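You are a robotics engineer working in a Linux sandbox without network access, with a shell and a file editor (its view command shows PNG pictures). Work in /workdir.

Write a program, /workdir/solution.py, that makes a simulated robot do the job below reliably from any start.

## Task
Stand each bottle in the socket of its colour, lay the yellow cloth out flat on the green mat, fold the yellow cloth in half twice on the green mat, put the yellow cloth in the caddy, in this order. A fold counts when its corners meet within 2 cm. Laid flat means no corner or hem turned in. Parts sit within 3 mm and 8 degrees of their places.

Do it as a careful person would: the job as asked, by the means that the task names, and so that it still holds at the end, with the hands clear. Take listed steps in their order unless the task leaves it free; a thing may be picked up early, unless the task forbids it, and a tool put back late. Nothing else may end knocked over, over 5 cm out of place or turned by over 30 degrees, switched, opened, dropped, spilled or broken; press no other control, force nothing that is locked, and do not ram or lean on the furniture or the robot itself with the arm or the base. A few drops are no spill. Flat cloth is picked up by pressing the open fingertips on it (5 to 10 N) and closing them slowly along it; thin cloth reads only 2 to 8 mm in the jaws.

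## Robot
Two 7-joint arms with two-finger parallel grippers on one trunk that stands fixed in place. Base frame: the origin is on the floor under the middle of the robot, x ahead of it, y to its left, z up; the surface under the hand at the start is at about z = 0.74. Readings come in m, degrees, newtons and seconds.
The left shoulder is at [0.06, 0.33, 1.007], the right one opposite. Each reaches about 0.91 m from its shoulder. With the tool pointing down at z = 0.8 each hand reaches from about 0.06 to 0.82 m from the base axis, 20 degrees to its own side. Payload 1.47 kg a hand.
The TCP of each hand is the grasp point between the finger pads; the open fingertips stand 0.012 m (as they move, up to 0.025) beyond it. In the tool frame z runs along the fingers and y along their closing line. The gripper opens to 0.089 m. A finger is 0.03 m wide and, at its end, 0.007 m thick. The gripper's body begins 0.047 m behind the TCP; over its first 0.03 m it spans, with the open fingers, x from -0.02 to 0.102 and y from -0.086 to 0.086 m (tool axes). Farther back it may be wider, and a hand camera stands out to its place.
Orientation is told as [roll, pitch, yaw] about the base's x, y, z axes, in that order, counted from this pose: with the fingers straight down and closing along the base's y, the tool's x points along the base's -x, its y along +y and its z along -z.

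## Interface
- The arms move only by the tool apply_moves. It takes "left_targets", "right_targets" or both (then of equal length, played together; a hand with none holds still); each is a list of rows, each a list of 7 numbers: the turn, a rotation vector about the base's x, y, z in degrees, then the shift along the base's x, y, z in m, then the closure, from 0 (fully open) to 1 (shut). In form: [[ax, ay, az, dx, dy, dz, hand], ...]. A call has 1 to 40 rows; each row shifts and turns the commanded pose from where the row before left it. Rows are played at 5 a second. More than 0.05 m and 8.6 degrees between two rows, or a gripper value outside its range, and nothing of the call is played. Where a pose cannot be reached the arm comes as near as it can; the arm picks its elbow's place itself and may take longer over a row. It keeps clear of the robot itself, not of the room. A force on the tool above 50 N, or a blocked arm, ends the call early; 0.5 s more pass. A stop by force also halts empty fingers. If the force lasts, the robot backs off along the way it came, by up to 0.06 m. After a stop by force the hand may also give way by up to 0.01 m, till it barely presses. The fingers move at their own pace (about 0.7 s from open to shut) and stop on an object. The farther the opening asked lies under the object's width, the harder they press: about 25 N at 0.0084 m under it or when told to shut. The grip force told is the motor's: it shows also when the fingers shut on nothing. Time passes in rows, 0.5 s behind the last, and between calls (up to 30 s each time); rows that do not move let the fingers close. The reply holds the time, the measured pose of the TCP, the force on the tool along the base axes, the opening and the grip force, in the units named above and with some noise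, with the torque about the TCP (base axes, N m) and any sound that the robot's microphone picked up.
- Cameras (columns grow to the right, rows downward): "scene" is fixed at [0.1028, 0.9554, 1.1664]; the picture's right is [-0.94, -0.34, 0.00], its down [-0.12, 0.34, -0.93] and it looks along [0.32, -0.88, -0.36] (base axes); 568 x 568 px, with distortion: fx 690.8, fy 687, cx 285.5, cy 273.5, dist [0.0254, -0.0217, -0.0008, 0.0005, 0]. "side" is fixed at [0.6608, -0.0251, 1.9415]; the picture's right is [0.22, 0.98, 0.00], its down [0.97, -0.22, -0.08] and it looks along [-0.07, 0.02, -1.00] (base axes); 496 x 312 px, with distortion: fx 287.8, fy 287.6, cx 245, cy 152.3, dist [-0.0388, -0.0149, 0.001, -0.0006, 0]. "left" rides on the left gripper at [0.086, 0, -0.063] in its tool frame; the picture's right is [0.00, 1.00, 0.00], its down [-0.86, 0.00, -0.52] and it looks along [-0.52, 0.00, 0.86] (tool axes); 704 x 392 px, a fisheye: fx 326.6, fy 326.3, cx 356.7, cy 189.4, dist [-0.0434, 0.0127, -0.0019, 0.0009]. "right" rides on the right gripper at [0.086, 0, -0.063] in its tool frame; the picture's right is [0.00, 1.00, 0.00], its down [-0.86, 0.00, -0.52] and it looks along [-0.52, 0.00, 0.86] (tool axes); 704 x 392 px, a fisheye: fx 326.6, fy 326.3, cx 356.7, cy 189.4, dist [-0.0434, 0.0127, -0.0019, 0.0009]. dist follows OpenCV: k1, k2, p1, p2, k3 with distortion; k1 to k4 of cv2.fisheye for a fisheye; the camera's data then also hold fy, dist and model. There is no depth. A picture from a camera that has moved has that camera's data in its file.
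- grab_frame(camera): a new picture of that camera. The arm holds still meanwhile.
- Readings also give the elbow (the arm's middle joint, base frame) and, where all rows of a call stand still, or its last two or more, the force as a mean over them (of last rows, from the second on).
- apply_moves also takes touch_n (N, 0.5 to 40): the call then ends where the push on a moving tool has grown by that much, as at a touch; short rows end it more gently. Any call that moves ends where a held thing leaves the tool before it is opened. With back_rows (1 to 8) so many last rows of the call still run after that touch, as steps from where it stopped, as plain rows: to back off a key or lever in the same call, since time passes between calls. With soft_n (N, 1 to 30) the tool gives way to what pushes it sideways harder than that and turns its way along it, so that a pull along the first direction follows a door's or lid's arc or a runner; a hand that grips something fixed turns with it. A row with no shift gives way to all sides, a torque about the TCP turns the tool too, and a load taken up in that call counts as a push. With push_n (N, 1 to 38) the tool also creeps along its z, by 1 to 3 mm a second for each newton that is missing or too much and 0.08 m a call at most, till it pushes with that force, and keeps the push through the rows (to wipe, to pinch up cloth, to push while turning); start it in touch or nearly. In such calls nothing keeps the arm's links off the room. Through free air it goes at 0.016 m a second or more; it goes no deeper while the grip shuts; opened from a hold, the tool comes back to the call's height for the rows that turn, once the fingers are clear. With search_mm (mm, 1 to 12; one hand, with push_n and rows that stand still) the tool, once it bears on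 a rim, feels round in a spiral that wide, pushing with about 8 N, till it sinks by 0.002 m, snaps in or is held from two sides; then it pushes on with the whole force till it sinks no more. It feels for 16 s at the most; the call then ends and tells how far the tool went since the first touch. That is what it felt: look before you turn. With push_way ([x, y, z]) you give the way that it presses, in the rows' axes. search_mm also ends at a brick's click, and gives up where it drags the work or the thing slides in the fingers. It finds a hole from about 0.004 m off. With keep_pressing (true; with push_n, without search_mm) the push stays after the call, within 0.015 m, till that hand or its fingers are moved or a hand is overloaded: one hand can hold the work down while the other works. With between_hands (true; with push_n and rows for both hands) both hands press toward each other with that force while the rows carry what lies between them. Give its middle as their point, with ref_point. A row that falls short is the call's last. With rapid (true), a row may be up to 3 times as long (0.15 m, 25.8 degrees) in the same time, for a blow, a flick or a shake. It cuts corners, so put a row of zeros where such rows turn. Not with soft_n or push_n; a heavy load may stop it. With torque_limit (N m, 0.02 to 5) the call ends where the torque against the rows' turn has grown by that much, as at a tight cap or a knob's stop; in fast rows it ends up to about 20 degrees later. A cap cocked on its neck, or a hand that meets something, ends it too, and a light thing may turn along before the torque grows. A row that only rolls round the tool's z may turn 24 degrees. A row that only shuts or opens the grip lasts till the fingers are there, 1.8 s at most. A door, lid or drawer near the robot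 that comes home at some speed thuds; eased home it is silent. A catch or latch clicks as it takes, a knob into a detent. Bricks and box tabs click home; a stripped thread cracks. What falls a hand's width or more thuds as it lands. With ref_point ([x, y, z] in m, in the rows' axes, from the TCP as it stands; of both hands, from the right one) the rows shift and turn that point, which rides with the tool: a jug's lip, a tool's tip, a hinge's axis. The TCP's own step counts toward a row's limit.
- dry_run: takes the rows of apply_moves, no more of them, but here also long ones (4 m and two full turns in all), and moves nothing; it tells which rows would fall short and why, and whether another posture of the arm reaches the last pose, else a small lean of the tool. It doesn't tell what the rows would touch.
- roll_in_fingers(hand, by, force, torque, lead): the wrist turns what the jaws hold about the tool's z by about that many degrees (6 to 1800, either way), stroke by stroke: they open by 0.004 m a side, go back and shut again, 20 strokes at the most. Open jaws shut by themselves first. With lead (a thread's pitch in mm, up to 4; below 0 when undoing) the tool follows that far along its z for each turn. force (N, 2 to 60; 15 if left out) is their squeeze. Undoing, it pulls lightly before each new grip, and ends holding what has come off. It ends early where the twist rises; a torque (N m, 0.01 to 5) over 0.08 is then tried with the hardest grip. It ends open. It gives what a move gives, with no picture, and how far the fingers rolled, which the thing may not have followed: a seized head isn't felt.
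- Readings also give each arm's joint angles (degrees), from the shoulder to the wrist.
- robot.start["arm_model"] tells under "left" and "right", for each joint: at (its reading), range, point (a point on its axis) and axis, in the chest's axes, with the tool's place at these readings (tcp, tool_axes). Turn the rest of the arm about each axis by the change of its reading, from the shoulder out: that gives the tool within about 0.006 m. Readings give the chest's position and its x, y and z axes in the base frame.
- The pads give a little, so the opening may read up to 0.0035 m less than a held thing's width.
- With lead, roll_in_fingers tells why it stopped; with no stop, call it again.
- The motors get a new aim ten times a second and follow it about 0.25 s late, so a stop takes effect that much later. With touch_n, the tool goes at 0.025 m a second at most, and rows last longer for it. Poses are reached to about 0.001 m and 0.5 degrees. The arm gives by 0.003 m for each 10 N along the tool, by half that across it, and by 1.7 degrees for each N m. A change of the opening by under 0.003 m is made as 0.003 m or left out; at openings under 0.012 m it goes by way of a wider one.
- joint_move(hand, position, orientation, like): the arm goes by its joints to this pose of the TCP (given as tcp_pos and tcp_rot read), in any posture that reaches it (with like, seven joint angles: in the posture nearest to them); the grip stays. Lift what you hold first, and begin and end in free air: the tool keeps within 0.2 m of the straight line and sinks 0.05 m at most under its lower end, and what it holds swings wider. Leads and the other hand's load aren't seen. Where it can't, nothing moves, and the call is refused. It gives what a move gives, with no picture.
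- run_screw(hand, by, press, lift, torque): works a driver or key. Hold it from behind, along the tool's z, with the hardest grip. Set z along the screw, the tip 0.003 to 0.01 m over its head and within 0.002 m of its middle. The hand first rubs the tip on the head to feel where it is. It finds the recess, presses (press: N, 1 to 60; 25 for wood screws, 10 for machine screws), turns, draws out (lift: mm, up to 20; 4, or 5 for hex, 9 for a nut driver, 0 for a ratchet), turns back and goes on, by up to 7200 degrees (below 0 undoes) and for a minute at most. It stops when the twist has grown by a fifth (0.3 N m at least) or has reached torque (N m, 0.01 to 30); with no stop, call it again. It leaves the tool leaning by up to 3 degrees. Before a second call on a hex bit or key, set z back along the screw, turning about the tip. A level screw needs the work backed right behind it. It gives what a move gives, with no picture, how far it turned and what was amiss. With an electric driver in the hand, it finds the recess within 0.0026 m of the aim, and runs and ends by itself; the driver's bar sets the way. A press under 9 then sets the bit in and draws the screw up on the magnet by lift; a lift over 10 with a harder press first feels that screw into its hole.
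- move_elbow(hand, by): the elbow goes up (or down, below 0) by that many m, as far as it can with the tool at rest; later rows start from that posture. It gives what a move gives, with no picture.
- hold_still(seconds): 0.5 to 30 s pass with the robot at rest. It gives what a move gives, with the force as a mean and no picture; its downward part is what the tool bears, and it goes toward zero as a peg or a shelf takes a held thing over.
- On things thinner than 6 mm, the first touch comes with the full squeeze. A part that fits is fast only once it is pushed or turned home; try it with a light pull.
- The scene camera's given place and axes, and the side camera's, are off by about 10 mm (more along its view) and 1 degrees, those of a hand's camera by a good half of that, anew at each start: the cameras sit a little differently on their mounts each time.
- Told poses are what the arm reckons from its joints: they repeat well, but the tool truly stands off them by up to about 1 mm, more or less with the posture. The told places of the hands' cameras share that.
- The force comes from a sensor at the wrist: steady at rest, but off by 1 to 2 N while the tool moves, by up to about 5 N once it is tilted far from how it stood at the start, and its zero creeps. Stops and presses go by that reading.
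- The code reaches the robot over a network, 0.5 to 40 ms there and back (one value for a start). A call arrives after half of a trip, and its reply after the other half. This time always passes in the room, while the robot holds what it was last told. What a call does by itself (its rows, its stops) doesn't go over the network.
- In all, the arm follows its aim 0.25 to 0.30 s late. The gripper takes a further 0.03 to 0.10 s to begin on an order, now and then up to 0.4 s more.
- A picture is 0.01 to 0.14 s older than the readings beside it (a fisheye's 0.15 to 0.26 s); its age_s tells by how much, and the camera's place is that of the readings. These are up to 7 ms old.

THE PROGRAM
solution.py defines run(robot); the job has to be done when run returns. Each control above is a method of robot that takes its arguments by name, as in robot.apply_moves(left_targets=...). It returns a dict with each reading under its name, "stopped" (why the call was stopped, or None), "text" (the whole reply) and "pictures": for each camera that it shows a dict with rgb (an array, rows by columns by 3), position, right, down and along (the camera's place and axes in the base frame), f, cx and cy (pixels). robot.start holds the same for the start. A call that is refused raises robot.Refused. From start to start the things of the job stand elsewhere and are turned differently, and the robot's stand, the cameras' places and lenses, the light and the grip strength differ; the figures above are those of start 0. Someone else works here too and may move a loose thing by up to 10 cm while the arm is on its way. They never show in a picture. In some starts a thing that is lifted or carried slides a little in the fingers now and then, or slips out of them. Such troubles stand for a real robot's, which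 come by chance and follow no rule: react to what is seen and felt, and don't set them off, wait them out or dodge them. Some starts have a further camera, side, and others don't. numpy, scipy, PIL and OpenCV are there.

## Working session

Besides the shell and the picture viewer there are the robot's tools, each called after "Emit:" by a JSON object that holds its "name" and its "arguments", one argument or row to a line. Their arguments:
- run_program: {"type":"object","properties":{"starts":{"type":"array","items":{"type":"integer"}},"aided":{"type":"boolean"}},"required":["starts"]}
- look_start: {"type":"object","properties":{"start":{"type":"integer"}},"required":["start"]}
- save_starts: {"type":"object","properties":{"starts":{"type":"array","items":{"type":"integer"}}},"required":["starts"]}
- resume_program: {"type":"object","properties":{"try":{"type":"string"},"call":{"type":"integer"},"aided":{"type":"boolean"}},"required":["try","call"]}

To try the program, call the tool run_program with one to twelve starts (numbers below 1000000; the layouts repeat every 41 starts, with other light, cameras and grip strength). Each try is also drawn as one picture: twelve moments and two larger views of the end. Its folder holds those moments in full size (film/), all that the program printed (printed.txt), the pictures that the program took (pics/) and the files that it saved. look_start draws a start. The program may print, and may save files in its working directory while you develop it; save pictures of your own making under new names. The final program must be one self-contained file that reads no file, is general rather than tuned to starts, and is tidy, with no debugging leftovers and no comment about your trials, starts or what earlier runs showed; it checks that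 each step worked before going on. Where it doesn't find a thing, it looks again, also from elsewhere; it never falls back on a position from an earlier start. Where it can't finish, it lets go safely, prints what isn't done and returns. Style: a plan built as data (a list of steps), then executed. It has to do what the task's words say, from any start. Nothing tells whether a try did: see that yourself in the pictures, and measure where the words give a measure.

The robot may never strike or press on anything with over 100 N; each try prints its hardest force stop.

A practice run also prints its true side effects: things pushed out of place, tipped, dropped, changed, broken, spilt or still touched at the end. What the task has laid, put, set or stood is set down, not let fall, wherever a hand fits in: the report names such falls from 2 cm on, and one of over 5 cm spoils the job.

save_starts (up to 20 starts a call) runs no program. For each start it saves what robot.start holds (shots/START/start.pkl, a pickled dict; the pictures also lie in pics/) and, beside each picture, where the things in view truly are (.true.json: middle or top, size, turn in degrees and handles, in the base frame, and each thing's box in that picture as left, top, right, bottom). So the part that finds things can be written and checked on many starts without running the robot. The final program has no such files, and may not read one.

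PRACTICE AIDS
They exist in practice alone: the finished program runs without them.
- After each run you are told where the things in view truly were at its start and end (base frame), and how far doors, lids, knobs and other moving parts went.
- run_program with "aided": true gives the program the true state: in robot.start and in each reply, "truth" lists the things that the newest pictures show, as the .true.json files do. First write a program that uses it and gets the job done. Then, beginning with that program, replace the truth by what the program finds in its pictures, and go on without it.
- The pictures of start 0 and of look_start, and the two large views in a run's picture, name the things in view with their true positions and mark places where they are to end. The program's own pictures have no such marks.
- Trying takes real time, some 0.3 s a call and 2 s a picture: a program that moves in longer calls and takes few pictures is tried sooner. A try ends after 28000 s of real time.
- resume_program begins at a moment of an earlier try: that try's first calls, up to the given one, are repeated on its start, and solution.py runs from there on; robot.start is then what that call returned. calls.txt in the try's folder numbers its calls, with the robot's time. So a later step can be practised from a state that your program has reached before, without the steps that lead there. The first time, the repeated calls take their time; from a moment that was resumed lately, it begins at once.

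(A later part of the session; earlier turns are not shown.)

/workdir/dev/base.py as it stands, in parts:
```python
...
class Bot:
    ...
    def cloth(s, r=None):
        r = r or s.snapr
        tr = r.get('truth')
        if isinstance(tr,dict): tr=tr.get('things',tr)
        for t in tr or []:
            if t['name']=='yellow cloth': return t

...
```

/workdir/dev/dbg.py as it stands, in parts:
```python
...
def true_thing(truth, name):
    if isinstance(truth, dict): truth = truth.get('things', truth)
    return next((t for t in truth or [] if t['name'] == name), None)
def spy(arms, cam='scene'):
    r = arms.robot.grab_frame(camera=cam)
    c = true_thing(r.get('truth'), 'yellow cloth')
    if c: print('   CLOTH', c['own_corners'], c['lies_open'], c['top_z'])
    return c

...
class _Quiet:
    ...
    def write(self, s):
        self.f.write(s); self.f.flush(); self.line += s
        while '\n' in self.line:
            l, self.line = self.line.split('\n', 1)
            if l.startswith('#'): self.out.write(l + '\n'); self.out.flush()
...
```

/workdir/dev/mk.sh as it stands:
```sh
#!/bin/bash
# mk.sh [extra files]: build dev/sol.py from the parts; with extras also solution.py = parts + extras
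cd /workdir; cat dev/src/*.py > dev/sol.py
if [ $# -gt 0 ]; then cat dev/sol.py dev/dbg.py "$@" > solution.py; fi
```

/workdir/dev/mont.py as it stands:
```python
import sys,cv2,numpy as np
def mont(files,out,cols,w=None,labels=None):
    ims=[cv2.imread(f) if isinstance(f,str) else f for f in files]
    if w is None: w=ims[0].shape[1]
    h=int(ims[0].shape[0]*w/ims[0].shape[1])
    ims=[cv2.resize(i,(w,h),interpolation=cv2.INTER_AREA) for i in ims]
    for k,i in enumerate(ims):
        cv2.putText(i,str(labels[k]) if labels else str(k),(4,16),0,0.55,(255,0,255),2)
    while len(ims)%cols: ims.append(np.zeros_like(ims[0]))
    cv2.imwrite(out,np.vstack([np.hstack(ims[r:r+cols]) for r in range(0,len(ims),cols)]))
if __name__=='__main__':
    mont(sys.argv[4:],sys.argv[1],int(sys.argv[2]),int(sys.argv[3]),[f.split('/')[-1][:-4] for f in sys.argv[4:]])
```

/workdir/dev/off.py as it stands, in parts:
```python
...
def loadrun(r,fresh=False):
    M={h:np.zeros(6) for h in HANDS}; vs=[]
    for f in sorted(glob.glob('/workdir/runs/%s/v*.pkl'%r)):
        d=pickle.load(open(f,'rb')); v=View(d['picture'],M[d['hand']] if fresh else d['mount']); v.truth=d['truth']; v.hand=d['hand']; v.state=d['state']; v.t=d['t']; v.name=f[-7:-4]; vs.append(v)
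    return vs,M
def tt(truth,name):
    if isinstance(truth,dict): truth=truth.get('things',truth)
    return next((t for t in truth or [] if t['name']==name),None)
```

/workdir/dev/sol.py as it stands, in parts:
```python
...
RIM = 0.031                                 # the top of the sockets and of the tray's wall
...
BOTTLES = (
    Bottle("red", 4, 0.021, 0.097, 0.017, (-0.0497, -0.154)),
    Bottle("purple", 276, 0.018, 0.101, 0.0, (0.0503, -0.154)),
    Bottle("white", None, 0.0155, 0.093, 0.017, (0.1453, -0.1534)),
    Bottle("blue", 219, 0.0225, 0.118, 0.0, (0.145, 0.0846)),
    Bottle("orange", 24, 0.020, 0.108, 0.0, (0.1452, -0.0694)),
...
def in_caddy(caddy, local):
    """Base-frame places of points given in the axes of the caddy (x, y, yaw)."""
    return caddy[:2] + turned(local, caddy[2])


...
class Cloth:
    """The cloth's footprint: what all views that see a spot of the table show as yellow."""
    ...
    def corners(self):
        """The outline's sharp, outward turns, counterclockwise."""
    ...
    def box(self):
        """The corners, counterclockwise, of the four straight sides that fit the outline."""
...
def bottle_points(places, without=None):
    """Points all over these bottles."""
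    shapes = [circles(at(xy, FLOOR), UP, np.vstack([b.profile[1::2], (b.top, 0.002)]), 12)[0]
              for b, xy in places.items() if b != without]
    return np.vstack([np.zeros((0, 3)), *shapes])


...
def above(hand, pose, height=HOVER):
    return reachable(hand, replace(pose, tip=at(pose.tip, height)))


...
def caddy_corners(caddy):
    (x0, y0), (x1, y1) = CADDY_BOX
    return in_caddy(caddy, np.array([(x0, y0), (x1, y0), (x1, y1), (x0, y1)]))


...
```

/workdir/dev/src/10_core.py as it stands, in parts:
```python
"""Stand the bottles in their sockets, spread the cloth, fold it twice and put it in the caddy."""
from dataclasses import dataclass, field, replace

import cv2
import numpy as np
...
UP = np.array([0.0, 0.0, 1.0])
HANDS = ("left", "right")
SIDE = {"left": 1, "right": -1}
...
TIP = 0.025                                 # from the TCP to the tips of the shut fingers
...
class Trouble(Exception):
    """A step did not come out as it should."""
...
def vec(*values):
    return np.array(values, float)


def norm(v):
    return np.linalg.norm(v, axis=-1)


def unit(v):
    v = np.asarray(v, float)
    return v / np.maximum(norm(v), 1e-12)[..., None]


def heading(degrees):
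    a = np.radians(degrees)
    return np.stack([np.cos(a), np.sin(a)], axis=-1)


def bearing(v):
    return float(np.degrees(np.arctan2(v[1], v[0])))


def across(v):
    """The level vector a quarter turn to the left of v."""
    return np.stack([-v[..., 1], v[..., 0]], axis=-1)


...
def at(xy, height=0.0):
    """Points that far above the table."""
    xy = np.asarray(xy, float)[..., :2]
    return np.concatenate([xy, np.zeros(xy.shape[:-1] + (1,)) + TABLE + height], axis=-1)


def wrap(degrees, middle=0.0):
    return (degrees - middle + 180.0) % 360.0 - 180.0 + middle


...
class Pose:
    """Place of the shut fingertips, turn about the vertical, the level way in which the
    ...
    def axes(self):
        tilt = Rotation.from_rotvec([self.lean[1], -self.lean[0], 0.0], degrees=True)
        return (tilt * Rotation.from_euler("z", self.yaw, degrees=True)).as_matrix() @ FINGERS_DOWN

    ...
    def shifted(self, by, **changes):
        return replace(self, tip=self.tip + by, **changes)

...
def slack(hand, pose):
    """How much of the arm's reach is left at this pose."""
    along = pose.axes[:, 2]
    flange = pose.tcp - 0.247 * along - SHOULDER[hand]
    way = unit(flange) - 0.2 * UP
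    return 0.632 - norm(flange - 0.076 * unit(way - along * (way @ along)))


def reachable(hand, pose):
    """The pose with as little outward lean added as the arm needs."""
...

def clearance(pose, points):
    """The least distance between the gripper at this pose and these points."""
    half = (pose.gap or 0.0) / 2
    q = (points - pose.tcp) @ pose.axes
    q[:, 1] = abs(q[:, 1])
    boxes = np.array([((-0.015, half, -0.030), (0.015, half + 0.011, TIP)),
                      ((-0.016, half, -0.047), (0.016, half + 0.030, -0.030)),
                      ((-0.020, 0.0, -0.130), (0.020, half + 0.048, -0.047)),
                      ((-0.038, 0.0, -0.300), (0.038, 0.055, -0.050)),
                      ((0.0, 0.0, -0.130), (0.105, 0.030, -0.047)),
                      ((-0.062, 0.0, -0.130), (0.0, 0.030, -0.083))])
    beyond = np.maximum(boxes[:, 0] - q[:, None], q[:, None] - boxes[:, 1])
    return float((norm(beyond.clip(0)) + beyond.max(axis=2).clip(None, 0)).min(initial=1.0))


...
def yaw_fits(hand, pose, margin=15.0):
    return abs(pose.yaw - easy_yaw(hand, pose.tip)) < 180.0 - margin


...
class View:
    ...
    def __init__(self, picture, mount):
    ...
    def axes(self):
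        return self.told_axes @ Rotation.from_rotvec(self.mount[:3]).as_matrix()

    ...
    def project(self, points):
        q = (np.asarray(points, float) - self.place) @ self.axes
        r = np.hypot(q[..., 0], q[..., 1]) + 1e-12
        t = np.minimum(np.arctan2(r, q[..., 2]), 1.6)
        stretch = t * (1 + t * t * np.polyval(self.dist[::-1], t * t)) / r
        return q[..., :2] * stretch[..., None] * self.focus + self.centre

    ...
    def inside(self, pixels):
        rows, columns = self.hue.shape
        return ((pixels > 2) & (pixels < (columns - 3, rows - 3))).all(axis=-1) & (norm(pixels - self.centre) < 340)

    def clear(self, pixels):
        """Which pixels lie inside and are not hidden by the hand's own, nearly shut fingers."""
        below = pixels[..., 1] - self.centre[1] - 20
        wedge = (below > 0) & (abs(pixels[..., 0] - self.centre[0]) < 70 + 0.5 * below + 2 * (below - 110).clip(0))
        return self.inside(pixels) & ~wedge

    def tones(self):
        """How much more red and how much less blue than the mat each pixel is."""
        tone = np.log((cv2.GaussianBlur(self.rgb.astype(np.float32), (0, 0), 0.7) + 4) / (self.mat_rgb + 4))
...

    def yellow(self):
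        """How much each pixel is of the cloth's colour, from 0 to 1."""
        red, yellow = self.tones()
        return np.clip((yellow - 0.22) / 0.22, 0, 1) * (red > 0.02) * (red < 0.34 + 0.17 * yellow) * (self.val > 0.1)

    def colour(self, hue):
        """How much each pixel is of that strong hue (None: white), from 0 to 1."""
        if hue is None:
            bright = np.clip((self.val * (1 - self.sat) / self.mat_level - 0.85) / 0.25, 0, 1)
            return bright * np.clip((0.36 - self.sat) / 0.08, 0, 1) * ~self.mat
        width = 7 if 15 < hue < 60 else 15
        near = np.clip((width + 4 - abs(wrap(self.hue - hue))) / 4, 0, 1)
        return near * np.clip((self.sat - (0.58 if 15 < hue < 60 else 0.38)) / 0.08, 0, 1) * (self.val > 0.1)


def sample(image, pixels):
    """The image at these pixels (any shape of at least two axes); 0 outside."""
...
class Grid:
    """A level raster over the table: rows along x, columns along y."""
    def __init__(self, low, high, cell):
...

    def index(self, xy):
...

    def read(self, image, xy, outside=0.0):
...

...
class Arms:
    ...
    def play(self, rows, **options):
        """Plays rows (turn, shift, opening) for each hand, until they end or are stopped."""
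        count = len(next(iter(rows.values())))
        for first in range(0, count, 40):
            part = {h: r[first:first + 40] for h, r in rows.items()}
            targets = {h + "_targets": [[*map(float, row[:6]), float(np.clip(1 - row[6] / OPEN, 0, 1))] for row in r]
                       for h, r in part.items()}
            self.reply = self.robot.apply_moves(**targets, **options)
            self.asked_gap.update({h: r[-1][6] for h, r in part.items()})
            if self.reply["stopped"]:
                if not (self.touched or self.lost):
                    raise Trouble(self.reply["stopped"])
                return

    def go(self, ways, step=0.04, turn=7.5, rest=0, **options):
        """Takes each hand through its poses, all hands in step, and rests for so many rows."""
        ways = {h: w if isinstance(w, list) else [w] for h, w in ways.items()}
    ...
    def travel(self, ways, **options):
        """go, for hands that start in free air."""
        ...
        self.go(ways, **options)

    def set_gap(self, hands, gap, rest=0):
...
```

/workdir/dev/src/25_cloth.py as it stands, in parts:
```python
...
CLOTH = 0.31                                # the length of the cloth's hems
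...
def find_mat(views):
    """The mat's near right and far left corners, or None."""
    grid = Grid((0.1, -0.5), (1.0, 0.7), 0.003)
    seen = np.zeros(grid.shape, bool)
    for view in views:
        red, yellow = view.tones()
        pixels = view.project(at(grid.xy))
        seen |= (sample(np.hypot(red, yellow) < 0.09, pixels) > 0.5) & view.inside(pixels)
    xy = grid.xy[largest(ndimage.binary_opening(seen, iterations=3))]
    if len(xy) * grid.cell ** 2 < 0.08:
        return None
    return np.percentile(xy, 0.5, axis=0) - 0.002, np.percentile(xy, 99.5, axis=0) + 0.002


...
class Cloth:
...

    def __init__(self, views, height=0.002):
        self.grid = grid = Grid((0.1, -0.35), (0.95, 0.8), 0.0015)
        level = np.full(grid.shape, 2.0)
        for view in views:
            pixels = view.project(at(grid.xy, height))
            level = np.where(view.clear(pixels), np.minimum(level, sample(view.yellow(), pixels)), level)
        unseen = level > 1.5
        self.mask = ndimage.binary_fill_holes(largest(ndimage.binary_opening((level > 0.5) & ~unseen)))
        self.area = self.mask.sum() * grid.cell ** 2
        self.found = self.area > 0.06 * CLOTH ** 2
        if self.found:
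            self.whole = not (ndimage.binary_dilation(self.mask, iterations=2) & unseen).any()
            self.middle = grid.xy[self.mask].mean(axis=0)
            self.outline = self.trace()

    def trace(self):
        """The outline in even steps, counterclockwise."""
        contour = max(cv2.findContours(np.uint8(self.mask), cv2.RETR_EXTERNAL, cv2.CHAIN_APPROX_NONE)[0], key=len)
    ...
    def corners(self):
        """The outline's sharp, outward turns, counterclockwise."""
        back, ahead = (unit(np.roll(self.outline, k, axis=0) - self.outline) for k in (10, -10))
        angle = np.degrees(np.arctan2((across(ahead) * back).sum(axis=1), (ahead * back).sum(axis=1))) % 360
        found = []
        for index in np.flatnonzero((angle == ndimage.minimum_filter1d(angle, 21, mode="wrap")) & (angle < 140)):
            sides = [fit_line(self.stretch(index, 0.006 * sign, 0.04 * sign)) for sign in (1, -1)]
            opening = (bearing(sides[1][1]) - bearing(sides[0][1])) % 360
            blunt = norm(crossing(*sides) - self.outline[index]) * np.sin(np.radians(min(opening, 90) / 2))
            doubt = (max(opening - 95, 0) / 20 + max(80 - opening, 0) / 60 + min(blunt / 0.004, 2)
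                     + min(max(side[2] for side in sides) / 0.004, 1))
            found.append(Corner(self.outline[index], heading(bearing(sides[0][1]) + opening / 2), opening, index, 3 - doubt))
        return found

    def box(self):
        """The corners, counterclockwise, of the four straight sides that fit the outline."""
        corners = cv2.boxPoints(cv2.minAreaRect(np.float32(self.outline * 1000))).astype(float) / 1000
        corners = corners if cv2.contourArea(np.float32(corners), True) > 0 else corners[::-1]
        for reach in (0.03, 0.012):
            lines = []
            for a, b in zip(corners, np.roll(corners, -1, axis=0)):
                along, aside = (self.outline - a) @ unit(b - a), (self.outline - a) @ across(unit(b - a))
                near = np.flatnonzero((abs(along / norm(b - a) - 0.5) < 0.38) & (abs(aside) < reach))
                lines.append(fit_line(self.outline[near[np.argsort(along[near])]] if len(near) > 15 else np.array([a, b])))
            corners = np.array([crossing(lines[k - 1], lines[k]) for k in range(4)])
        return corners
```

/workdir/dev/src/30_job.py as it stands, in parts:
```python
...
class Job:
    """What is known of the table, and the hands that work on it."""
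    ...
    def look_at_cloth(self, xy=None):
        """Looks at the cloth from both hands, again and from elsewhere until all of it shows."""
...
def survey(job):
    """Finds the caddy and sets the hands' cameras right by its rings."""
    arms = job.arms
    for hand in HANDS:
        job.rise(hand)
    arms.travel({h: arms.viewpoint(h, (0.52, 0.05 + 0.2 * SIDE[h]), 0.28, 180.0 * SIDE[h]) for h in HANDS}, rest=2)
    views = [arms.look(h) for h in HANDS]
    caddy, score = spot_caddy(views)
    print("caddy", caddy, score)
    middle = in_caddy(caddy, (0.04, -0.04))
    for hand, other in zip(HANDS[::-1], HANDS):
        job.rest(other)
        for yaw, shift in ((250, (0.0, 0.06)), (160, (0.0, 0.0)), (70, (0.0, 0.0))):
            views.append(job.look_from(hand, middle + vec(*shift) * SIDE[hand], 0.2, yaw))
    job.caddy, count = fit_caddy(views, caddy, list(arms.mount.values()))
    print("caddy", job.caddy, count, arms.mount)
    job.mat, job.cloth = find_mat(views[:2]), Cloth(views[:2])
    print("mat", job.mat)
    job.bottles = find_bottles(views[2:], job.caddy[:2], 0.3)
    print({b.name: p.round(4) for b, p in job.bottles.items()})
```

Emit:
{"name": "run_program", "arguments": {
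  "starts": [1,2,3,9,19,34],
  "aided": true
}}

```text
start 1: the program ran to its end; ended at 41 s after 21 calls; force stops 0; side effects: none; picture: runs/035_start1/film.png
truly, at the start (base frame, m): bike wash bottle middle [0.368, -0.117, 0.803], turned -110.0 degrees; wet lube bottle middle [0.36, -0.039, 0.799], turned -97.0 degrees; chain cleaner bottle middle [0.37, 0.035, 0.798], turned -84.0 degrees; dry lube bottle middle [0.472, 0.037, 0.799], turned -70.0 degrees; frame polish bottle middle [0.465, -0.035, 0.794], turned -70.0 degrees; tyre sealant bottle middle [0.474, -0.115, 0.801], turned -70.0 degrees; yellow cloth middle [0.503, 0.299, 0.76], its own corners [[0.525, 0.154, 0.741], [0.514, 0.3, 0.741], [0.388, 0.401, 0.741], [0.598, 0.312, 0.741]], 30% lying open; green mat top [0.56, 0.125, 0.74], turned -90.0 degrees; caddy top [0.425, -0.041, 0.744], turned -90.0 degrees; folded red jersey middle [0.455, -0.375, 0.771], turned -89.0 degrees; care caddy middle [0.46, -0.075, 0.755], turned -90.0 degrees; folded red jersey middle [0.465, -0.37, 0.75], turned -91.0 degrees
truly, at the end (base frame, m): bike wash bottle middle [0.368, -0.117, 0.803], turned -110.0 degrees; wet lube bottle middle [0.36, -0.039, 0.799], turned -97.0 degrees; chain cleaner bottle middle [0.37, 0.035, 0.798], turned -84.0 degrees; dry lube bottle middle [0.472, 0.037, 0.799], turned -70.0 degrees; frame polish bottle middle [0.465, -0.035, 0.794], turned -70.0 degrees; tyre sealant bottle middle [0.474, -0.115, 0.801], turned -70.0 degrees; yellow cloth middle [0.503, 0.299, 0.76], its own corners [[0.525, 0.154, 0.741], [0.514, 0.3, 0.741], [0.388, 0.401, 0.741], [0.598, 0.312, 0.741]], 30% lying open; green mat top [0.56, 0.125, 0.74], turned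 -90.0 degrees; caddy top [0.425, -0.041, 0.744], turned -90.0 degrees; new bearing middle [0.588, 0.613, 0.762], turned -90.0 degrees; scrap tin middle [0.675, 0.575, 0.754], turned -90.0 degrees; care caddy middle [0.46, -0.075, 0.755], turned -90.0 degrees
# (array([ 0.293 , -0.2425]), array([0.807, 0.501])) 0.28388397502601453 True

start 2: the program ran to its end; ended at 42 s after 22 calls; force stops 0; side effects: none; picture: runs/035_start2/film.png
truly, at the start (base frame, m): bike wash bottle middle [0.368, -0.117, 0.803], turned -110.0 degrees; wet lube bottle middle [0.36, -0.039, 0.799], turned -97.0 degrees; chain cleaner bottle middle [0.37, 0.035, 0.798], turned -84.0 degrees; dry lube bottle middle [0.472, 0.037, 0.799], turned -70.0 degrees; frame polish bottle middle [0.465, -0.035, 0.794], turned -70.0 degrees; tyre sealant bottle middle [0.474, -0.115, 0.801], turned -70.0 degrees; yellow cloth middle [0.505, 0.372, 0.762], its own corners [[0.549, 0.255, 0.742], [0.553, 0.376, 0.746], [0.393, 0.468, 0.741], [0.58, 0.37, 0.749]], 27% lying open; green mat top [0.56, 0.125, 0.74], turned -90.0 degrees; caddy top [0.425, -0.041, 0.744], turned -90.0 degrees; care caddy middle [0.46, -0.075, 0.755], turned -90.0 degrees; folded red jersey middle [0.455, -0.375, 0.771], turned -89.0 degrees; folded red jersey middle [0.465, -0.37, 0.75], turned -91.0 degrees
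truly, at the end (base frame, m): bike wash bottle middle [0.368, -0.117, 0.803], turned -110.0 degrees; wet lube bottle middle [0.36, -0.039, 0.799], turned -97.0 degrees; chain cleaner bottle middle [0.37, 0.035, 0.798], turned -84.0 degrees; dry lube bottle middle [0.472, 0.037, 0.799], turned -70.0 degrees; frame polish bottle middle [0.465, -0.035, 0.794], turned -70.0 degrees; tyre sealant bottle middle [0.474, -0.115, 0.801], turned -70.0 degrees; yellow cloth middle [0.505, 0.372, 0.762], its own corners [[0.549, 0.255, 0.742], [0.553, 0.376, 0.746], [0.393, 0.468, 0.741], [0.58, 0.37, 0.749]], 27% lying open; green mat top [0.56, 0.125, 0.74], turned -90.0 degrees; caddy top [0.425, -0.041, 0.744], turned -90.0 degrees; new bearing middle [0.588, 0.613, 0.762], turned -90.0 degrees; scrap tin middle [0.675, 0.575, 0.754], turned -90.0 degrees; red steerer sleeve middle [0.59, 0.83, 0.765], turned -90.0 degrees; short black stem middle [0.78, 0.623, 0.778], turned 0.0 degrees
# (array([ 0.293, -0.247]), array([0.8045, 0.495 ])) 0.2670265348595213 True

start 3: the program ran to its end; ended at 41 s after 21 calls; force stops 0; side effects: none; picture: runs/035_start3/film.png
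truly, at the start (base frame, m): bike wash bottle middle [0.318, -0.117, 0.803], turned -110.0 degrees; wet lube bottle middle [0.31, -0.039, 0.799], turned -97.0 degrees; chain cleaner bottle middle [0.32, 0.035, 0.798], turned -84.0 degrees; dry lube bottle middle [0.422, 0.037, 0.799], turned -70.0 degrees; frame polish bottle middle [0.415, -0.035, 0.794], turned -70.0 degrees; tyre sealant bottle middle [0.424, -0.115, 0.801], turned -70.0 degrees; yellow cloth middle [0.466, 0.319, 0.761], its own corners [[0.502, 0.197, 0.743], [0.498, 0.316, 0.741], [0.348, 0.429, 0.741], [0.551, 0.316, 0.746]], 30% lying open; green mat top [0.51, 0.125, 0.74], turned -90.0 degrees; caddy top [0.375, -0.041, 0.744], turned -90.0 degrees; folded red jersey middle [0.405, -0.375, 0.771], turned -89.0 degrees; care caddy middle [0.41, -0.075, 0.755], turned -90.0 degrees; folded red jersey middle [0.415, -0.37, 0.75], turned -91.0 degrees; red junior jersey middle [0.723, 0.35, 0.772], its own corners (two of the hem, then the upper outer ends) [[0.644, 0.345, 0.741], [0.716, 0.353, 0.741], [0.772, 0.251, 0.741], [0.668, 0.426, 0.741]], the middle of its top edge [0.807, 0.327, 0.745], 21% lying open
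truly, at the end (base frame, m): bike wash bottle middle [0.318, -0.117, 0.803], turned -110.0 degrees; wet lube bottle middle [0.31, -0.039, 0.799], turned -97.0 degrees; chain cleaner bottle middle [0.32, 0.035, 0.798], turned -84.0 degrees; dry lube bottle middle [0.422, 0.037, 0.799], turned -70.0 degrees; frame polish bottle middle [0.415, -0.035, 0.794], turned -70.0 degrees; tyre sealant bottle middle [0.424, -0.115, 0.801], turned -70.0 degrees; yellow cloth middle [0.466, 0.319, 0.761], its own corners [[0.502, 0.197, 0.743], [0.498, 0.316, 0.741], [0.348, 0.429, 0.741], [0.551, 0.316, 0.746]], 30% lying open; green mat top [0.51, 0.125, 0.74], turned -90.0 degrees; caddy top [0.375, -0.041, 0.744], turned -90.0 degrees; new bearing middle [0.538, 0.613, 0.762], turned -90.0 degrees; scrap tin middle [0.625, 0.575, 0.754], turned -90.0 degrees; care caddy middle [0.41, -0.075, 0.755], turned -90.0 degrees; short black stem middle [0.73, 0.623, 0.778], turned 0.0 degrees
# (array([ 0.245, -0.247]), array([0.774, 0.498])) 0.2948647242455775 True

start 9: the program ran to its end; ended at 41 s after 21 calls; force stops 0; side effects: none; picture: runs/035_start9/film.png
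truly, at the start (base frame, m): bike wash bottle middle [0.368, -0.117, 0.803], turned -110.0 degrees; wet lube bottle middle [0.36, -0.039, 0.799], turned -97.0 degrees; chain cleaner bottle middle [0.37, 0.035, 0.798], turned -84.0 degrees; dry lube bottle middle [0.472, 0.037, 0.799], turned -70.0 degrees; frame polish bottle middle [0.465, -0.035, 0.794], turned -70.0 degrees; tyre sealant bottle middle [0.474, -0.115, 0.801], turned -70.0 degrees; yellow cloth middle [0.53, 0.347, 0.764], its own corners [[0.528, 0.196, 0.748], [0.522, 0.344, 0.741], [0.491, 0.457, 0.745], [0.565, 0.316, 0.769]], 19% lying open; green mat top [0.56, 0.125, 0.74], turned -90.0 degrees; caddy top [0.425, -0.041, 0.744], turned -90.0 degrees; folded red jersey middle [0.455, -0.375, 0.771], turned -89.0 degrees; care caddy middle [0.46, -0.075, 0.755], turned -90.0 degrees; folded red jersey middle [0.465, -0.371, 0.75], turned -91.0 degrees
truly, at the end (base frame, m): bike wash bottle middle [0.368, -0.117, 0.803], turned -110.0 degrees; wet lube bottle middle [0.36, -0.039, 0.799], turned -97.0 degrees; chain cleaner bottle middle [0.37, 0.035, 0.798], turned -84.0 degrees; dry lube bottle middle [0.472, 0.037, 0.799], turned -70.0 degrees; frame polish bottle middle [0.465, -0.035, 0.794], turned -70.0 degrees; tyre sealant bottle middle [0.474, -0.115, 0.801], turned -70.0 degrees; yellow cloth middle [0.53, 0.347, 0.764], its own corners [[0.528, 0.196, 0.748], [0.522, 0.344, 0.741], [0.491, 0.457, 0.745], [0.565, 0.316, 0.769]], 19% lying open; green mat top [0.56, 0.125, 0.74], turned -90.0 degrees; caddy top [0.425, -0.041, 0.744], turned -90.0 degrees; new bearing middle [0.588, 0.613, 0.762], turned -90.0 degrees; scrap tin middle [0.675, 0.575, 0.754], turned -90.0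 degrees; care caddy middle [0.46, -0.075, 0.755], turned -90.0 degrees; short black stem middle [0.78, 0.623, 0.778], turned 0.0 degrees; red junior jersey middle [0.773, 0.349, 0.772], its own corners (two of the hem, then the upper outer ends) [[0.694, 0.345, 0.741], [0.766, 0.353, 0.741], [0.822, 0.251, 0.741], [0.718, 0.426, 0.741]], the middle of its top edge [0.857, 0.327, 0.745], 21% lying open
# (array([ 0.293, -0.244]), array([0.807, 0.498])) 0.17194588969823102 True

start 19: the program ran to its end; ended at 41 s after 21 calls; force stops 0; side effects: none; picture: runs/035_start19/film.png
truly, at the start (base frame, m): bike wash bottle middle [0.318, -0.217, 0.803], turned -110.0 degrees; wet lube bottle middle [0.31, -0.139, 0.799], turned -97.0 degrees; chain cleaner bottle middle [0.32, -0.065, 0.798], turned -84.0 degrees; dry lube bottle middle [0.422, -0.063, 0.799], turned -70.0 degrees; frame polish bottle middle [0.415, -0.135, 0.794], turned -70.0 degrees; tyre sealant bottle middle [0.424, -0.215, 0.801], turned -70.0 degrees; yellow cloth middle [0.449, 0.246, 0.758], its own corners [[0.466, 0.093, 0.743], [0.447, 0.229, 0.741], [0.354, 0.35, 0.741], [0.551, 0.264, 0.741]], 31% lying open; green mat top [0.51, 0.025, 0.74], turned -90.0 degrees; caddy top [0.375, -0.141, 0.744], turned -90.0 degrees; folded red jersey middle [0.405, -0.475, 0.771], turned -89.0 degrees; folded red jersey middle [0.415, -0.471, 0.75], turned -91.0 degrees; care caddy middle [0.41, -0.175, 0.755], turned -90.0 degrees; red junior jersey middle [0.723, 0.249, 0.772], its own corners (two of the hem, then the upper outer ends) [[0.644, 0.245, 0.741], [0.716, 0.253, 0.741], [0.772, 0.151, 0.741], [0.668, 0.326, 0.741]], the middle of its top edge [0.807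, 0.227, 0.745], 21% lying open
truly, at the end (base frame, m): bike wash bottle middle [0.318, -0.217, 0.803], turned -110.0 degrees; wet lube bottle middle [0.31, -0.139, 0.799], turned -97.0 degrees; chain cleaner bottle middle [0.32, -0.065, 0.798], turned -84.0 degrees; dry lube bottle middle [0.422, -0.063, 0.799], turned -70.0 degrees; frame polish bottle middle [0.415, -0.135, 0.794], turned -70.0 degrees; tyre sealant bottle middle [0.424, -0.215, 0.801], turned -70.0 degrees; yellow cloth middle [0.449, 0.246, 0.758], its own corners [[0.466, 0.093, 0.743], [0.447, 0.229, 0.741], [0.354, 0.35, 0.741], [0.551, 0.264, 0.741]], 31% lying open; green mat top [0.51, 0.025, 0.74], turned -90.0 degrees; caddy top [0.375, -0.141, 0.744], turned -90.0 degrees; new bearing middle [0.538, 0.513, 0.762], turned -90.0 degrees; scrap tin middle [0.625, 0.475, 0.754], turned -90.0 degrees; care caddy middle [0.41, -0.175, 0.755], turned -90.0 degrees; red steerer sleeve middle [0.54, 0.73, 0.765], turned -90.0 degrees; short black stem middle [0.73, 0.523, 0.778], turned 0.0 degrees
# (array([ 0.245, -0.343]), array([0.774, 0.396])) 0.30242715920915714 True

start 34: the program ran to its end; ended at 41 s after 20 calls; force stops 0; side effects: none; picture: runs/035_start34/film.png
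truly, at the start (base frame, m): bike wash bottle middle [0.418, -0.217, 0.803], turned -110.0 degrees; wet lube bottle middle [0.41, -0.139, 0.799], turned -97.0 degrees; chain cleaner bottle middle [0.42, -0.065, 0.798], turned -84.0 degrees; dry lube bottle middle [0.522, -0.063, 0.799], turned -70.0 degrees; frame polish bottle middle [0.515, -0.135, 0.794], turned -70.0 degrees; tyre sealant bottle middle [0.524, -0.215, 0.801], turned -70.0 degrees; yellow cloth middle [0.558, 0.262, 0.763], its own corners [[0.592, 0.138, 0.741], [0.581, 0.264, 0.741], [0.445, 0.378, 0.745], [0.622, 0.255, 0.748]], 25% lying open; green mat top [0.61, 0.025, 0.74], turned -90.0 degrees; caddy top [0.475, -0.141, 0.744], turned -90.0 degrees; folded red jersey middle [0.505, -0.474, 0.771], turned -89.0 degrees; folded red jersey middle [0.515, -0.47, 0.75], turned -91.0 degrees; care caddy middle [0.51, -0.175, 0.755], turned -90.0 degrees
truly, at the end (base frame, m): bike wash bottle middle [0.418, -0.217, 0.803], turned -110.0 degrees; wet lube bottle middle [0.41, -0.139, 0.799], turned -97.0 degrees; chain cleaner bottle middle [0.42, -0.065, 0.798], turned -84.0 degrees; dry lube bottle middle [0.522, -0.063, 0.799], turned -70.0 degrees; frame polish bottle middle [0.515, -0.135, 0.794], turned -70.0 degrees; tyre sealant bottle middle [0.524, -0.215, 0.801], turned -70.0 degrees; yellow cloth middle [0.558, 0.262, 0.763], its own corners [[0.592, 0.138, 0.741], [0.581, 0.264, 0.741], [0.445, 0.378, 0.745], [0.622, 0.255, 0.748]], 25% lying open; green mat top [0.61, 0.025, 0.74], turned -90.0 degrees; caddy top [0.475, -0.141, 0.744], turned -90.0 degrees; new bearing middle [0.638, 0.513, 0.762], turned -90.0 degrees; scrap tin middle [0.725, 0.475, 0.754], turned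 -90.0 degrees; red steerer sleeve middle [0.64, 0.73, 0.765], turned -90.0 degrees; short black stem middle [0.83, 0.523, 0.778], turned 0.0 degrees; red junior jersey middle [0.823, 0.25, 0.772], its own corners (two of the hem, then the upper outer ends) [[0.744, 0.245, 0.741], [0.816, 0.254, 0.741], [0.872, 0.151, 0.741], [0.768, 0.327, 0.741]], the middle of its top edge [0.907, 0.227, 0.745], 21% lying open
# (array([ 0.344, -0.343]), array([0.822, 0.396])) 0.24195109261186265 True
```

```bash
cd /workdir/dev; cat >> off.py <<'P'
def cloth_pic(views,c=None,truth=None,half=0.2,cell=0.0016,mid=None,box=False,marks=()):
    c=c or Cloth(views)
    mid=c.middle if mid is None else np.array(mid)
    g=Grid(mid-half,mid+half,cell)
    im=np.zeros(g.shape+(3,),np.uint8)
    for v in views[::-1]:
        px=v.project(at(g.xy,0.002)); ok=v.clear(px) if v is not views[-1] else v.inside(px)
        im[ok]=sample(v.rgb,px).astype(np.uint8)[ok][...,::-1]
    P=lambda p:tuple(int(round(x)) for x in g.index(p)[::-1])
    cv2.polylines(im,[np.array([P(p) for p in c.outline])],True,(255,255,255))
    if box: cv2.polylines(im,[np.array([P(p) for p in c.box()])],True,(255,0,255))
    else:
        for k in c.corners():
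            cv2.line(im,P(k.place),P(k.place+0.025*k.inward),(0,0,0),1); cv2.putText(im,'%.1f'%k.promise,P(k.place-0.02*k.inward+vec(0.005,-0.015)),0,0.4,(255,255,255))
    if truth:
        for n,p in enumerate(truth['own_corners']):
            cv2.circle(im,P(np.array(p)),2,(255,0,0) if p[2]<0.745 else (0,0,255),-1); cv2.putText(im,str(n),P(np.array(p)),0,0.35,(255,0,0))
    for p in marks: cv2.drawMarker(im,P(p),(0,0,255),1,8)
    return im
P
cat > b5.py <<'P'
from off import *
ims=[]
for r in sorted(glob.glob('/workdir/runs/035_*'))+sorted(glob.glob('/workdir/runs/033_*'))+['/workdir/runs/031_start18']:
    vs,M=loadrun(r.split('/')[-1]); 
    vv=vs[-2:] if '035' in r else vs[:2]
    if '035' not in r and len(vs)>8:
        for v in vv: v.mount=[u for u in vs[8:]+vs[:8] if u.hand==v.hand][0].mount
    ims.append(cloth_pic(vv,truth=tt(vv[0].truth,'yellow cloth')))
mont(ims,'m1.png',5)
P
python3 b5.py
```

```text
(no output)
```

View /workdir/dev/m1.png

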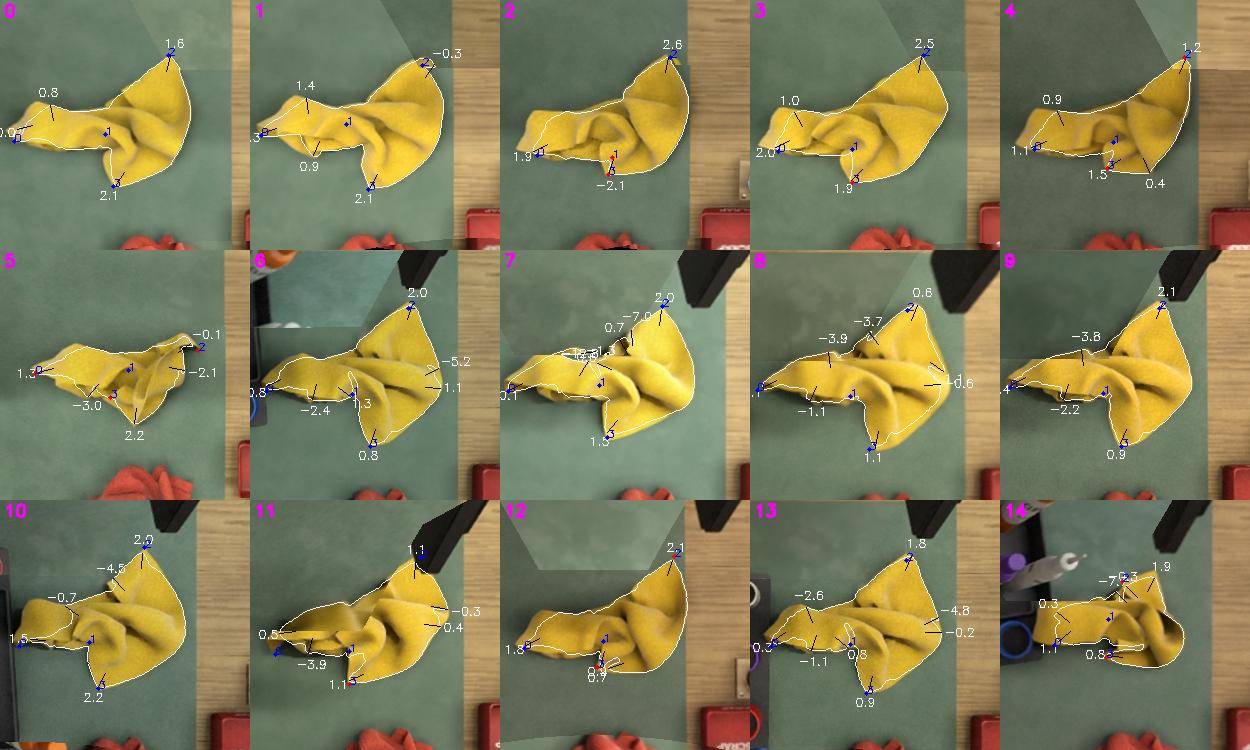

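```bash
cd /workdir; python3 - <<'P'
s=open('dev/src/10_core.py').read()
a=s.index('    def yellow(self):'); b=s.index('    def colour(self, hue):')
s=s[:a]+s[b:]
s=s.replace('''def clearance(pose, points):
    """The least distance between the gripper at this pose and these points."""
    half = (pose.gap or 0.0) / 2
    q = (points - pose.tcp) @ pose.axes
    q[:, 1] = abs(q[:, 1])
    boxes = np.array([((-0.015, half, -0.030), (0.015, half + 0.011, TIP)),
                      ((-0.016, half, -0.047), (0.016, half + 0.030, -0.030)),
                      ((-0.020, 0.0, -0.130), (0.020, half + 0.048, -0.047)),
                      ((-0.038, 0.0, -0.300), (0.038, 0.055, -0.050)),
                      ((0.0, 0.0, -0.130), (0.105, 0.030, -0.047)),
                      ((-0.062, 0.0, -0.130), (0.0, 0.030, -0.083))])
''','''def gripper_boxes(gap):
    """Boxes that hold one half of the gripper, in the tool's axes."""
    half = (gap or 0.0) / 2
    return np.array([((-0.015, half, -0.030), (0.015, half + 0.011, TIP)),
                     ((-0.016, half, -0.047), (0.016, half + 0.030, -0.030)),
                     ((-0.020, 0.0, -0.130), (0.020, half + 0.048, -0.047)),
                     ((-0.038, 0.0, -0.300), (0.038, 0.055, -0.050)),
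                     ((0.0, 0.0, -0.130), (0.105, 0.030, -0.047)),
                     ((-0.062, 0.0, -0.130), (0.0, 0.030, -0.083))])


def gripper_points(pose):
    """Points all over the gripper at this pose."""
    shares = np.moveaxis(np.mgrid[0:1:3j, 0:1:2j, 0:1:4j], 0, -1).reshape(-1, 1, 3)
    low, high = np.moveaxis(gripper_boxes(pose.gap), 1, 0)
    points = (low + shares * (high - low)).reshape(-1, 3)
    return pose.tcp + np.vstack([points, points * (1, -1, 1)]) @ pose.axes.T


def clearance(pose, points):
    """The least distance between the gripper at this pose and these points."""
    q = (points - pose.tcp) @ pose.axes
    q[:, 1] = abs(q[:, 1])
    boxes = gripper_boxes(pose.gap)
''')
s=s.replace('''                    raise Trouble(self.reply["stopped"])
                return
''','''                    raise Trouble(self.reply["stopped"])
                return
            if "would meet" in self.reply["text"]:
                raise Trouble("the arms are in each other's way")
''')
open('dev/src/10_core.py','w').write(s)
s=open('dev/src/25_cloth.py').read()
s=s.replace('''    def __init__(self, views, height=0.002):''','''    def __init__(self, views, mat, height=0.002):''')
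s=s.replace('''        for view in views:
            pixels = view.project(at(grid.xy, height))
            level = np.where(view.clear(pixels), np.minimum(level, sample(view.yellow(), pixels)), level)
        unseen = level > 1.5
''','''        on_mat = ((grid.xy > mat[0] + 0.006) & (grid.xy < mat[1] - 0.006)).all(axis=-1)
        for view in views:
            pixels = view.project(at(grid.xy, height))
            red, yellow, light = (sample(image, pixels) for image in (*view.tones(), view.val))
            own = (yellow > 0.36) | (on_mat & (red > 0.2) & (yellow > 0.08))
            own &= (red > 0.02) & (red < 0.34 + 0.17 * yellow) & (light > 0.1)
            level = np.where(view.clear(pixels), np.minimum(level, own), level)
        unseen = level > 1.5
''')
open('dev/src/25_cloth.py','w').write(s)
s=open('dev/src/30_job.py').read()
s=s.replace("Cloth(views)","Cloth(views, self.mat)").replace("job.mat, job.cloth = find_mat(views[:2]), Cloth(views[:2])","job.mat = find_mat(views[:2])\n    job.cloth = Cloth(views[:2], job.mat)")
open('dev/src/30_job.py','w').write(s)
s=open('dev/off.py').read()
s=s.replace("c=c or Cloth(views)","c=c or Cloth(views,mat_of(views))").replace("def cloth_pic","def mat_of(views):\n    m=np.array(next(tt(v.truth,'green mat') for v in views if tt(v.truth,'green mat'))['top'][:2]); return m-(0.267,0.372),m+(0.25,0.373)\ndef cloth_pic")
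open('dev/off.py','w').write(s)
P
cat > dev/src/50_spread.py <<'P'


# ---------------------------------------------------------------- handling the cloth

PRESS = {"push_n": 7.5, "push_way": [0, 0, -1]}
CORNER_GAP, CORNER_DEPTH = 0.045, 0.016
HANG = 0.35                                 # fingertips that high hold the cloth clear of the table


def obstacles(job):
    """Points on the bottles and along the caddy's rim."""
    corners = caddy_corners(job.caddy)
    rim = np.vstack([np.linspace(a, b, 25) for a, b in zip(corners, np.roll(corners, -1, axis=0))])
    return np.vstack([bottle_points(job.bottles), at(rim, RIM), at(rim, RIM / 2)])


def lane(job):
    """The y of the middle of the strip of the mat that the cloth is worked on."""
    left, right = job.mat[1][1], caddy_corners(job.caddy)[:, 1].max()
    return max(left - 0.03 - CLOTH / 2, right + 0.06 + CLOTH / 2)


def pinch_pose(hand, xy, yaw, gap, points):
    """The pose of the open fingertips on the table round xy that leans least, or None."""
    for lean in sorted(range(-36, 37, 4), key=abs):
        pose = Pose(at(xy + heading(yaw) * np.clip(lean / 15, -1, 1) * 0.008, 0.015 * abs(np.sin(np.radians(lean)))),
                    yaw, lean * heading(yaw), gap)
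        if slack(hand, pose) > 0.002 and yaw_fits(hand, pose) and clearance(pose, points) > 0.004:
            return pose
    return None


def pinch(job, poses):
    """Presses the open fingertips on the cloth and closes them slowly along it."""
    arms = job.arms
    arms.travel({h: [above(h, p), p.shifted(0.05 * UP), p.shifted(0.014 * UP)] for h, p in poses.items()})
    arms.go({h: p.shifted(0.003 * UP) for h, p in poses.items()}, step=0.004, touch_n=3)
    arms.play({h: [[0] * 6 + [p.gap]] * 3 for h, p in poses.items()}, **PRESS)
    gap = max(p.gap for p in poses.values())
    arms.play({h: [[0] * 6 + [g] for g in (*np.arange(gap - 0.004, 0.011, -0.004), 0.0)] for h in poses}, **PRESS)


def holds(job, hand):
    return job.arms.gap(hand) > 0.0005


# ---------------------------------------------------------------- spreading the cloth

@dataclass
class Grasp:
    """Both hands' poses at two corners of the cloth, and their yaws once it hangs between them."""
    poses: dict
    yaws: dict
    corners: tuple
    worth: float


def corner_poses(hand, corner, turn, points):
    """Ways to pinch a corner that is then to be turned by about so much: (cost, pose, yaw at the end)."""
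    for end in (90.0 * SIDE[hand], 270.0 * SIDE[hand]):
        for skew in (0, -15, 15, -30, 30):
            centre = corner.place + CORNER_DEPTH * corner.inward
            pose = pinch_pose(hand, centre, end - turn + skew, CORNER_GAP, points)
            if pose:
                yield abs(skew) / 60 + (norm(pose.lean) / 36) ** 2 + 0.3 * (abs(end) > 180), pose, end


def plan_grasp(job, cloth):
    """The most promising two corners that the hands can pinch, or None."""
    points, corners = obstacles(job), [c for c in cloth.corners() if c.promise > -1]
    options = []
    for k, first in enumerate(corners):
        for steps in range(1, len(corners)):
            second = corners[(k + steps) % len(corners)]
            passed = [corners[(k + n) % len(corners)].promise for n in range(1, steps)]
            arc = (second.index - first.index) % len(cloth.outline) * cloth.STEP
            span = norm(second.place - first.place)
            worth = (first.promise + second.promise - sum(max(p, 0) for p in passed) - 20 * max(arc - CLOTH - 0.02, 0)
                     - 30 * max(span - CLOTH - 0.015, 0) + 8 * min(span, CLOTH))
            options += [(worth, first, second, 1), (worth - 1.0, second, first, -1)]
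    best = None
    for worth, right, left, face in sorted(options, key=lambda o: -o[0]):
        swing = wrap(90 - bearing(left.place - right.place))
        if abs(swing) > 115 or (best and worth < best.worth):
            continue
        ways = []
        for hand, corner in zip(HANDS, (left, right)):
            turn = swing + wrap(90 + 90 * face - bearing(corner.inward) - swing, -45 * face * SIDE[hand])
            ways.append(list(corner_poses(hand, corner, turn, points)))
        for (a, p, p_end), (b, q, q_end) in sorted(((x, y) for x in ways[0] for y in ways[1]), key=lambda w: w[0][0] + w[1][0]):
            if min(clearance(p, gripper_points(q)), clearance(q, gripper_points(p))) > 0.02:
                value = worth - a - b - (swing / 115) ** 2
                if not best or value > best.worth:
                    best = Grasp({"left": p, "right": q}, {"left": p_end, "right": q_end}, (left, right), value)
                break
    return best


def between_hands(yaws, x, y, span, height, turn, roll, lean):
    """Poses for the hands that hold a hem across the table: turned outward, leaning inward and back."""
    return {h: reachable(h, Pose(at((x, y + SIDE[h] * span / 2), height), yaws[h] + SIDE[h] * turn,
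                                 vec(-lean, -SIDE[h] * roll), 0.0)) for h in HANDS}


def carry(job, stations, **options):
    """Takes the hands that hold the cloth through these stations."""
    hands = list(stations[0])
    job.arms.go({h: [s[h] for s in stations] for h in hands}, **options)
    if not all(holds(job, h) for h in hands):
        raise Trouble("the cloth slipped from the fingers")


def spread_once(job, grasp):
    """Lifts the cloth by two corners, draws it taut, and pulls it onto the table over the front edge."""
    arms, near, y = job.arms, job.mat[0][0], lane(job)
    pinch(job, grasp.poses)
    carry(job, [{h: reachable(h, p.shifted(0.08 * UP, gap=0.0)) for h, p in grasp.poses.items()}], step=0.03)
    span = max(norm(grasp.poses["left"].tip - grasp.poses["right"].tip) - 0.01, 0.19)
    hang = between_hands(grasp.yaws, 0.40, y, span, HANG, 0, 28, 0)
    carry(job, [hang])
    arms.go({h: p.shifted(vec(0, SIDE[h] * (0.44 - span) / 2, 0)) for h, p in hang.items()}, step=0.003, touch_n=2)
    span = norm(arms.pose("left").tip - arms.pose("right").tip) - 0.008
    print("# span", round(span, 3), arms.gap("left"), arms.gap("right"), arms.reply["left_force"], arms.reply["right_force"])
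    spy(arms)
    y += max(span - CLOTH, 0) / 3
    depth = CLOTH if span < CLOTH + 0.02 else 0.8 * CLOTH
    stations = [(near - 0.05, HANG - 0.03, 0, 28, 0), (near - 0.05, depth - 0.10, 0, 28, 0), (near + 0.07, 0.11, 20, 20, 5),
                (near + depth - 0.10, 0.05, 40, 15, 15), (near + depth - 0.01, 0.017, 45, 15, 15)]
    carry(job, [between_hands(grasp.yaws, x, y, span, *rest) for x, *rest in stations], step=0.03)
    arms.set_gap(HANDS, 0.018, rest=1)
    away = {h: vec(0.025, 0.025 * SIDE[h], 0) for h in HANDS}
    arms.go({h: [reachable(h, arms.pose(h).shifted(away[h] + rise * UP)) for rise in (0.0, 0.08)] for h in HANDS}, step=0.03)
P
cat > dev/u5.py <<'P'
def run(robot):
    job=Job(robot); survey(job)
    if job.mat[1][1]-caddy_corners(job.caddy)[:,1].max()<0.4: print('# tight'); return
    for n in range(3):
        c=job.look_at_cloth(); t=true_thing(job.arms.truth,'yellow cloth')
        print('# look',job.arms.count,'area %.2f'%(c.area/CLOTH**2),t and t['lies_open'])
        if c.area>0.92*CLOTH**2 or n==2: break
        t0=_time.process_time(); g=plan_grasp(job,c)
        if not g: print('# no grasp'); break
        print('# grasp',[(int(np.argmin(norm(np.array(t['own_corners'])[:,:2]-k.place))),round(float(np.min(norm(np.array(t['own_corners'])[:,:2]-k.place))),3)) for k in g.corners],[(round(p.yaw),round(norm(p.lean))) for p in g.poses.values()],g.yaws,'%.1f cpu %.1f'%(g.worth,_time.process_time()-t0))
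        try: spread_once(job,g)
        except Trouble as e:
            print('# trouble',e); job.arms.set_gap(HANDS,0.03)
    print('# real %.0f'%(_time.time()-_T0))
P
dev/mk.sh dev/u5.py; cd dev; cat > b6.py <<'P'
from off import *
class J: pass
for r in sorted(glob.glob('/workdir/runs/035_*')):
    vs,M=loadrun(r.split('/')[-1]); vv=vs[-2:]
    j=J(); j.mat=mat_of(vv); j.caddy=vec(*(j.mat[0]+(0.132,0.206)),0); j.bottles={b:in_caddy(j.caddy,b.socket) for b in BOTTLES}
    t0=time.time(); c=Cloth(vv,j.mat); t1=time.time(); g=plan_grasp(j,c); t=tt(vv[0].truth,'yellow cloth')
    print(r[-10:],'%.1f %.1f'%(t1-t0,time.time()-t1),g and ([(int(np.argmin(norm(np.array(t['own_corners'])[:,:2]-k.place))),round(float(np.min(norm(np.array(t['own_corners'])[:,:2]-k.place))),3)) for k in g.corners],[(round(p.yaw),round(norm(p.lean))) for p in g.poses.values()],g.yaws,round(g.worth,1)))
P
python3 b6.py
```

```text
035_start1 0.1 0.1 ([(3, 0.005), (0, 0.081)], [(238, 0), (-258, 0)], {'left': 270.0, 'right': -90.0}, np.float64(3.8))
35_start19 0.1 0.1 ([(2, 0.019), (3, 0.003)], [(233, 0), (-121, 16)], {'left': 90.0, 'right': -90.0}, np.float64(3.3))
035_start2 0.1 0.0 ([(2, 0.003), (0, 0.01)], [(74, 0), (28, 16)], {'left': 90.0, 'right': -90.0}, np.float64(5.3))
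035_start3 0.1 0.1 ([(2, 0.004), (3, 0.002)], [(259, 0), (-134, 28)], {'left': 90.0, 'right': -90.0}, np.float64(4.7))
35_start34 0.1 0.1 ([(2, 0.003), (3, 0.0)], [(246, 0), (-144, 32)], {'left': 90.0, 'right': -90.0}, np.float64(3.2))
035_start9 0.1 0.0 ([(3, 0.061), (0, 0.003)], [(264, 0), (-168, 4)], {'left': 270.0, 'right': -90.0}, np.float64(4.7))
```

```bash
cd /workdir; python3 - <<'P'
s=open('dev/src/25_cloth.py').read()
s=s.replace('''            self.outline = self.trace()
''','''            self.outline = self.trace()
            back, ahead = (unit(np.roll(self.outline, k, axis=0) - self.outline) for k in (10, -10))
            self.angles = np.degrees(np.arctan2((across(ahead) * back).sum(axis=1), (ahead * back).sum(axis=1))) % 360
''')
s=s.replace('''        back, ahead = (unit(np.roll(self.outline, k, axis=0) - self.outline) for k in (10, -10))
        angle = np.degrees(np.arctan2((across(ahead) * back).sum(axis=1), (ahead * back).sum(axis=1))) % 360
        found = []
''','''        angle, found = self.angles, []
''')
s=s.replace('''    def box(self):''','''    def hem_promise(self, first, second):
        """How much the outline from one corner on to another looks like one hem."""
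        angles = np.roll(self.angles, -first.index)[:(second.index - first.index) % len(self.angles)]
        length, span = len(angles) * self.STEP, norm(second.place - first.place)
        kinks = (abs(angles[10:-10] - 175) - 15).clip(0).sum() / 10
        return 8 * min(span, CLOTH) - 30 * max(span - CLOTH - 0.015, 0) - 15 * max(length - CLOTH - 0.02, 0) - kinks / 30

    def box(self):''')
open('dev/src/25_cloth.py','w').write(s)
s=open('dev/src/50_spread.py').read()
a=s.index("    for k, first in enumerate(corners):"); b=s.index("    best = None\n")
s=s[:a]+'''    for first, second in permutations(corners, 2):
        worth = first.promise + second.promise + cloth.hem_promise(first, second)
        options += [(worth, first, second, 1), (worth - 1.0, second, first, -1)]
'''+s[b:]
open('dev/src/50_spread.py','w').write(s)
s=open('dev/src/10_core.py').read()
s=s.replace("from dataclasses import dataclass, field, replace\n","from dataclasses import dataclass, field, replace\nfrom itertools import permutations\n")
open('dev/src/10_core.py','w').write(s)
P
dev/mk.sh dev/u5.py; cd dev; python3 b6.py
```

```text
035_start1 0.1 0.0 ([(3, 0.005), (2, 0.003)], [(58, 0), (-104, 28)], {'left': 270.0, 'right': -90.0}, np.float64(2.5))
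35_start19 0.1 0.0 ([(2, 0.019), (3, 0.003)], [(233, 0), (-121, 16)], {'left': 90.0, 'right': -90.0}, np.float64(1.8))
035_start2 0.1 0.0 ([(2, 0.003), (0, 0.01)], [(74, 0), (28, 16)], {'left': 90.0, 'right': -90.0}, np.float64(3.1))
035_start3 0.1 0.0 ([(2, 0.004), (3, 0.002)], [(259, 0), (-134, 28)], {'left': 90.0, 'right': -90.0}, np.float64(5.0))
35_start34 0.1 0.0 ([(2, 0.003), (3, 0.0)], [(246, 0), (-144, 32)], {'left': 90.0, 'right': -90.0}, np.float64(2.6))
035_start9 0.1 0.0 ([(3, 0.061), (0, 0.003)], [(264, 0), (-168, 4)], {'left': 270.0, 'right': -90.0}, np.float64(0.9))
```

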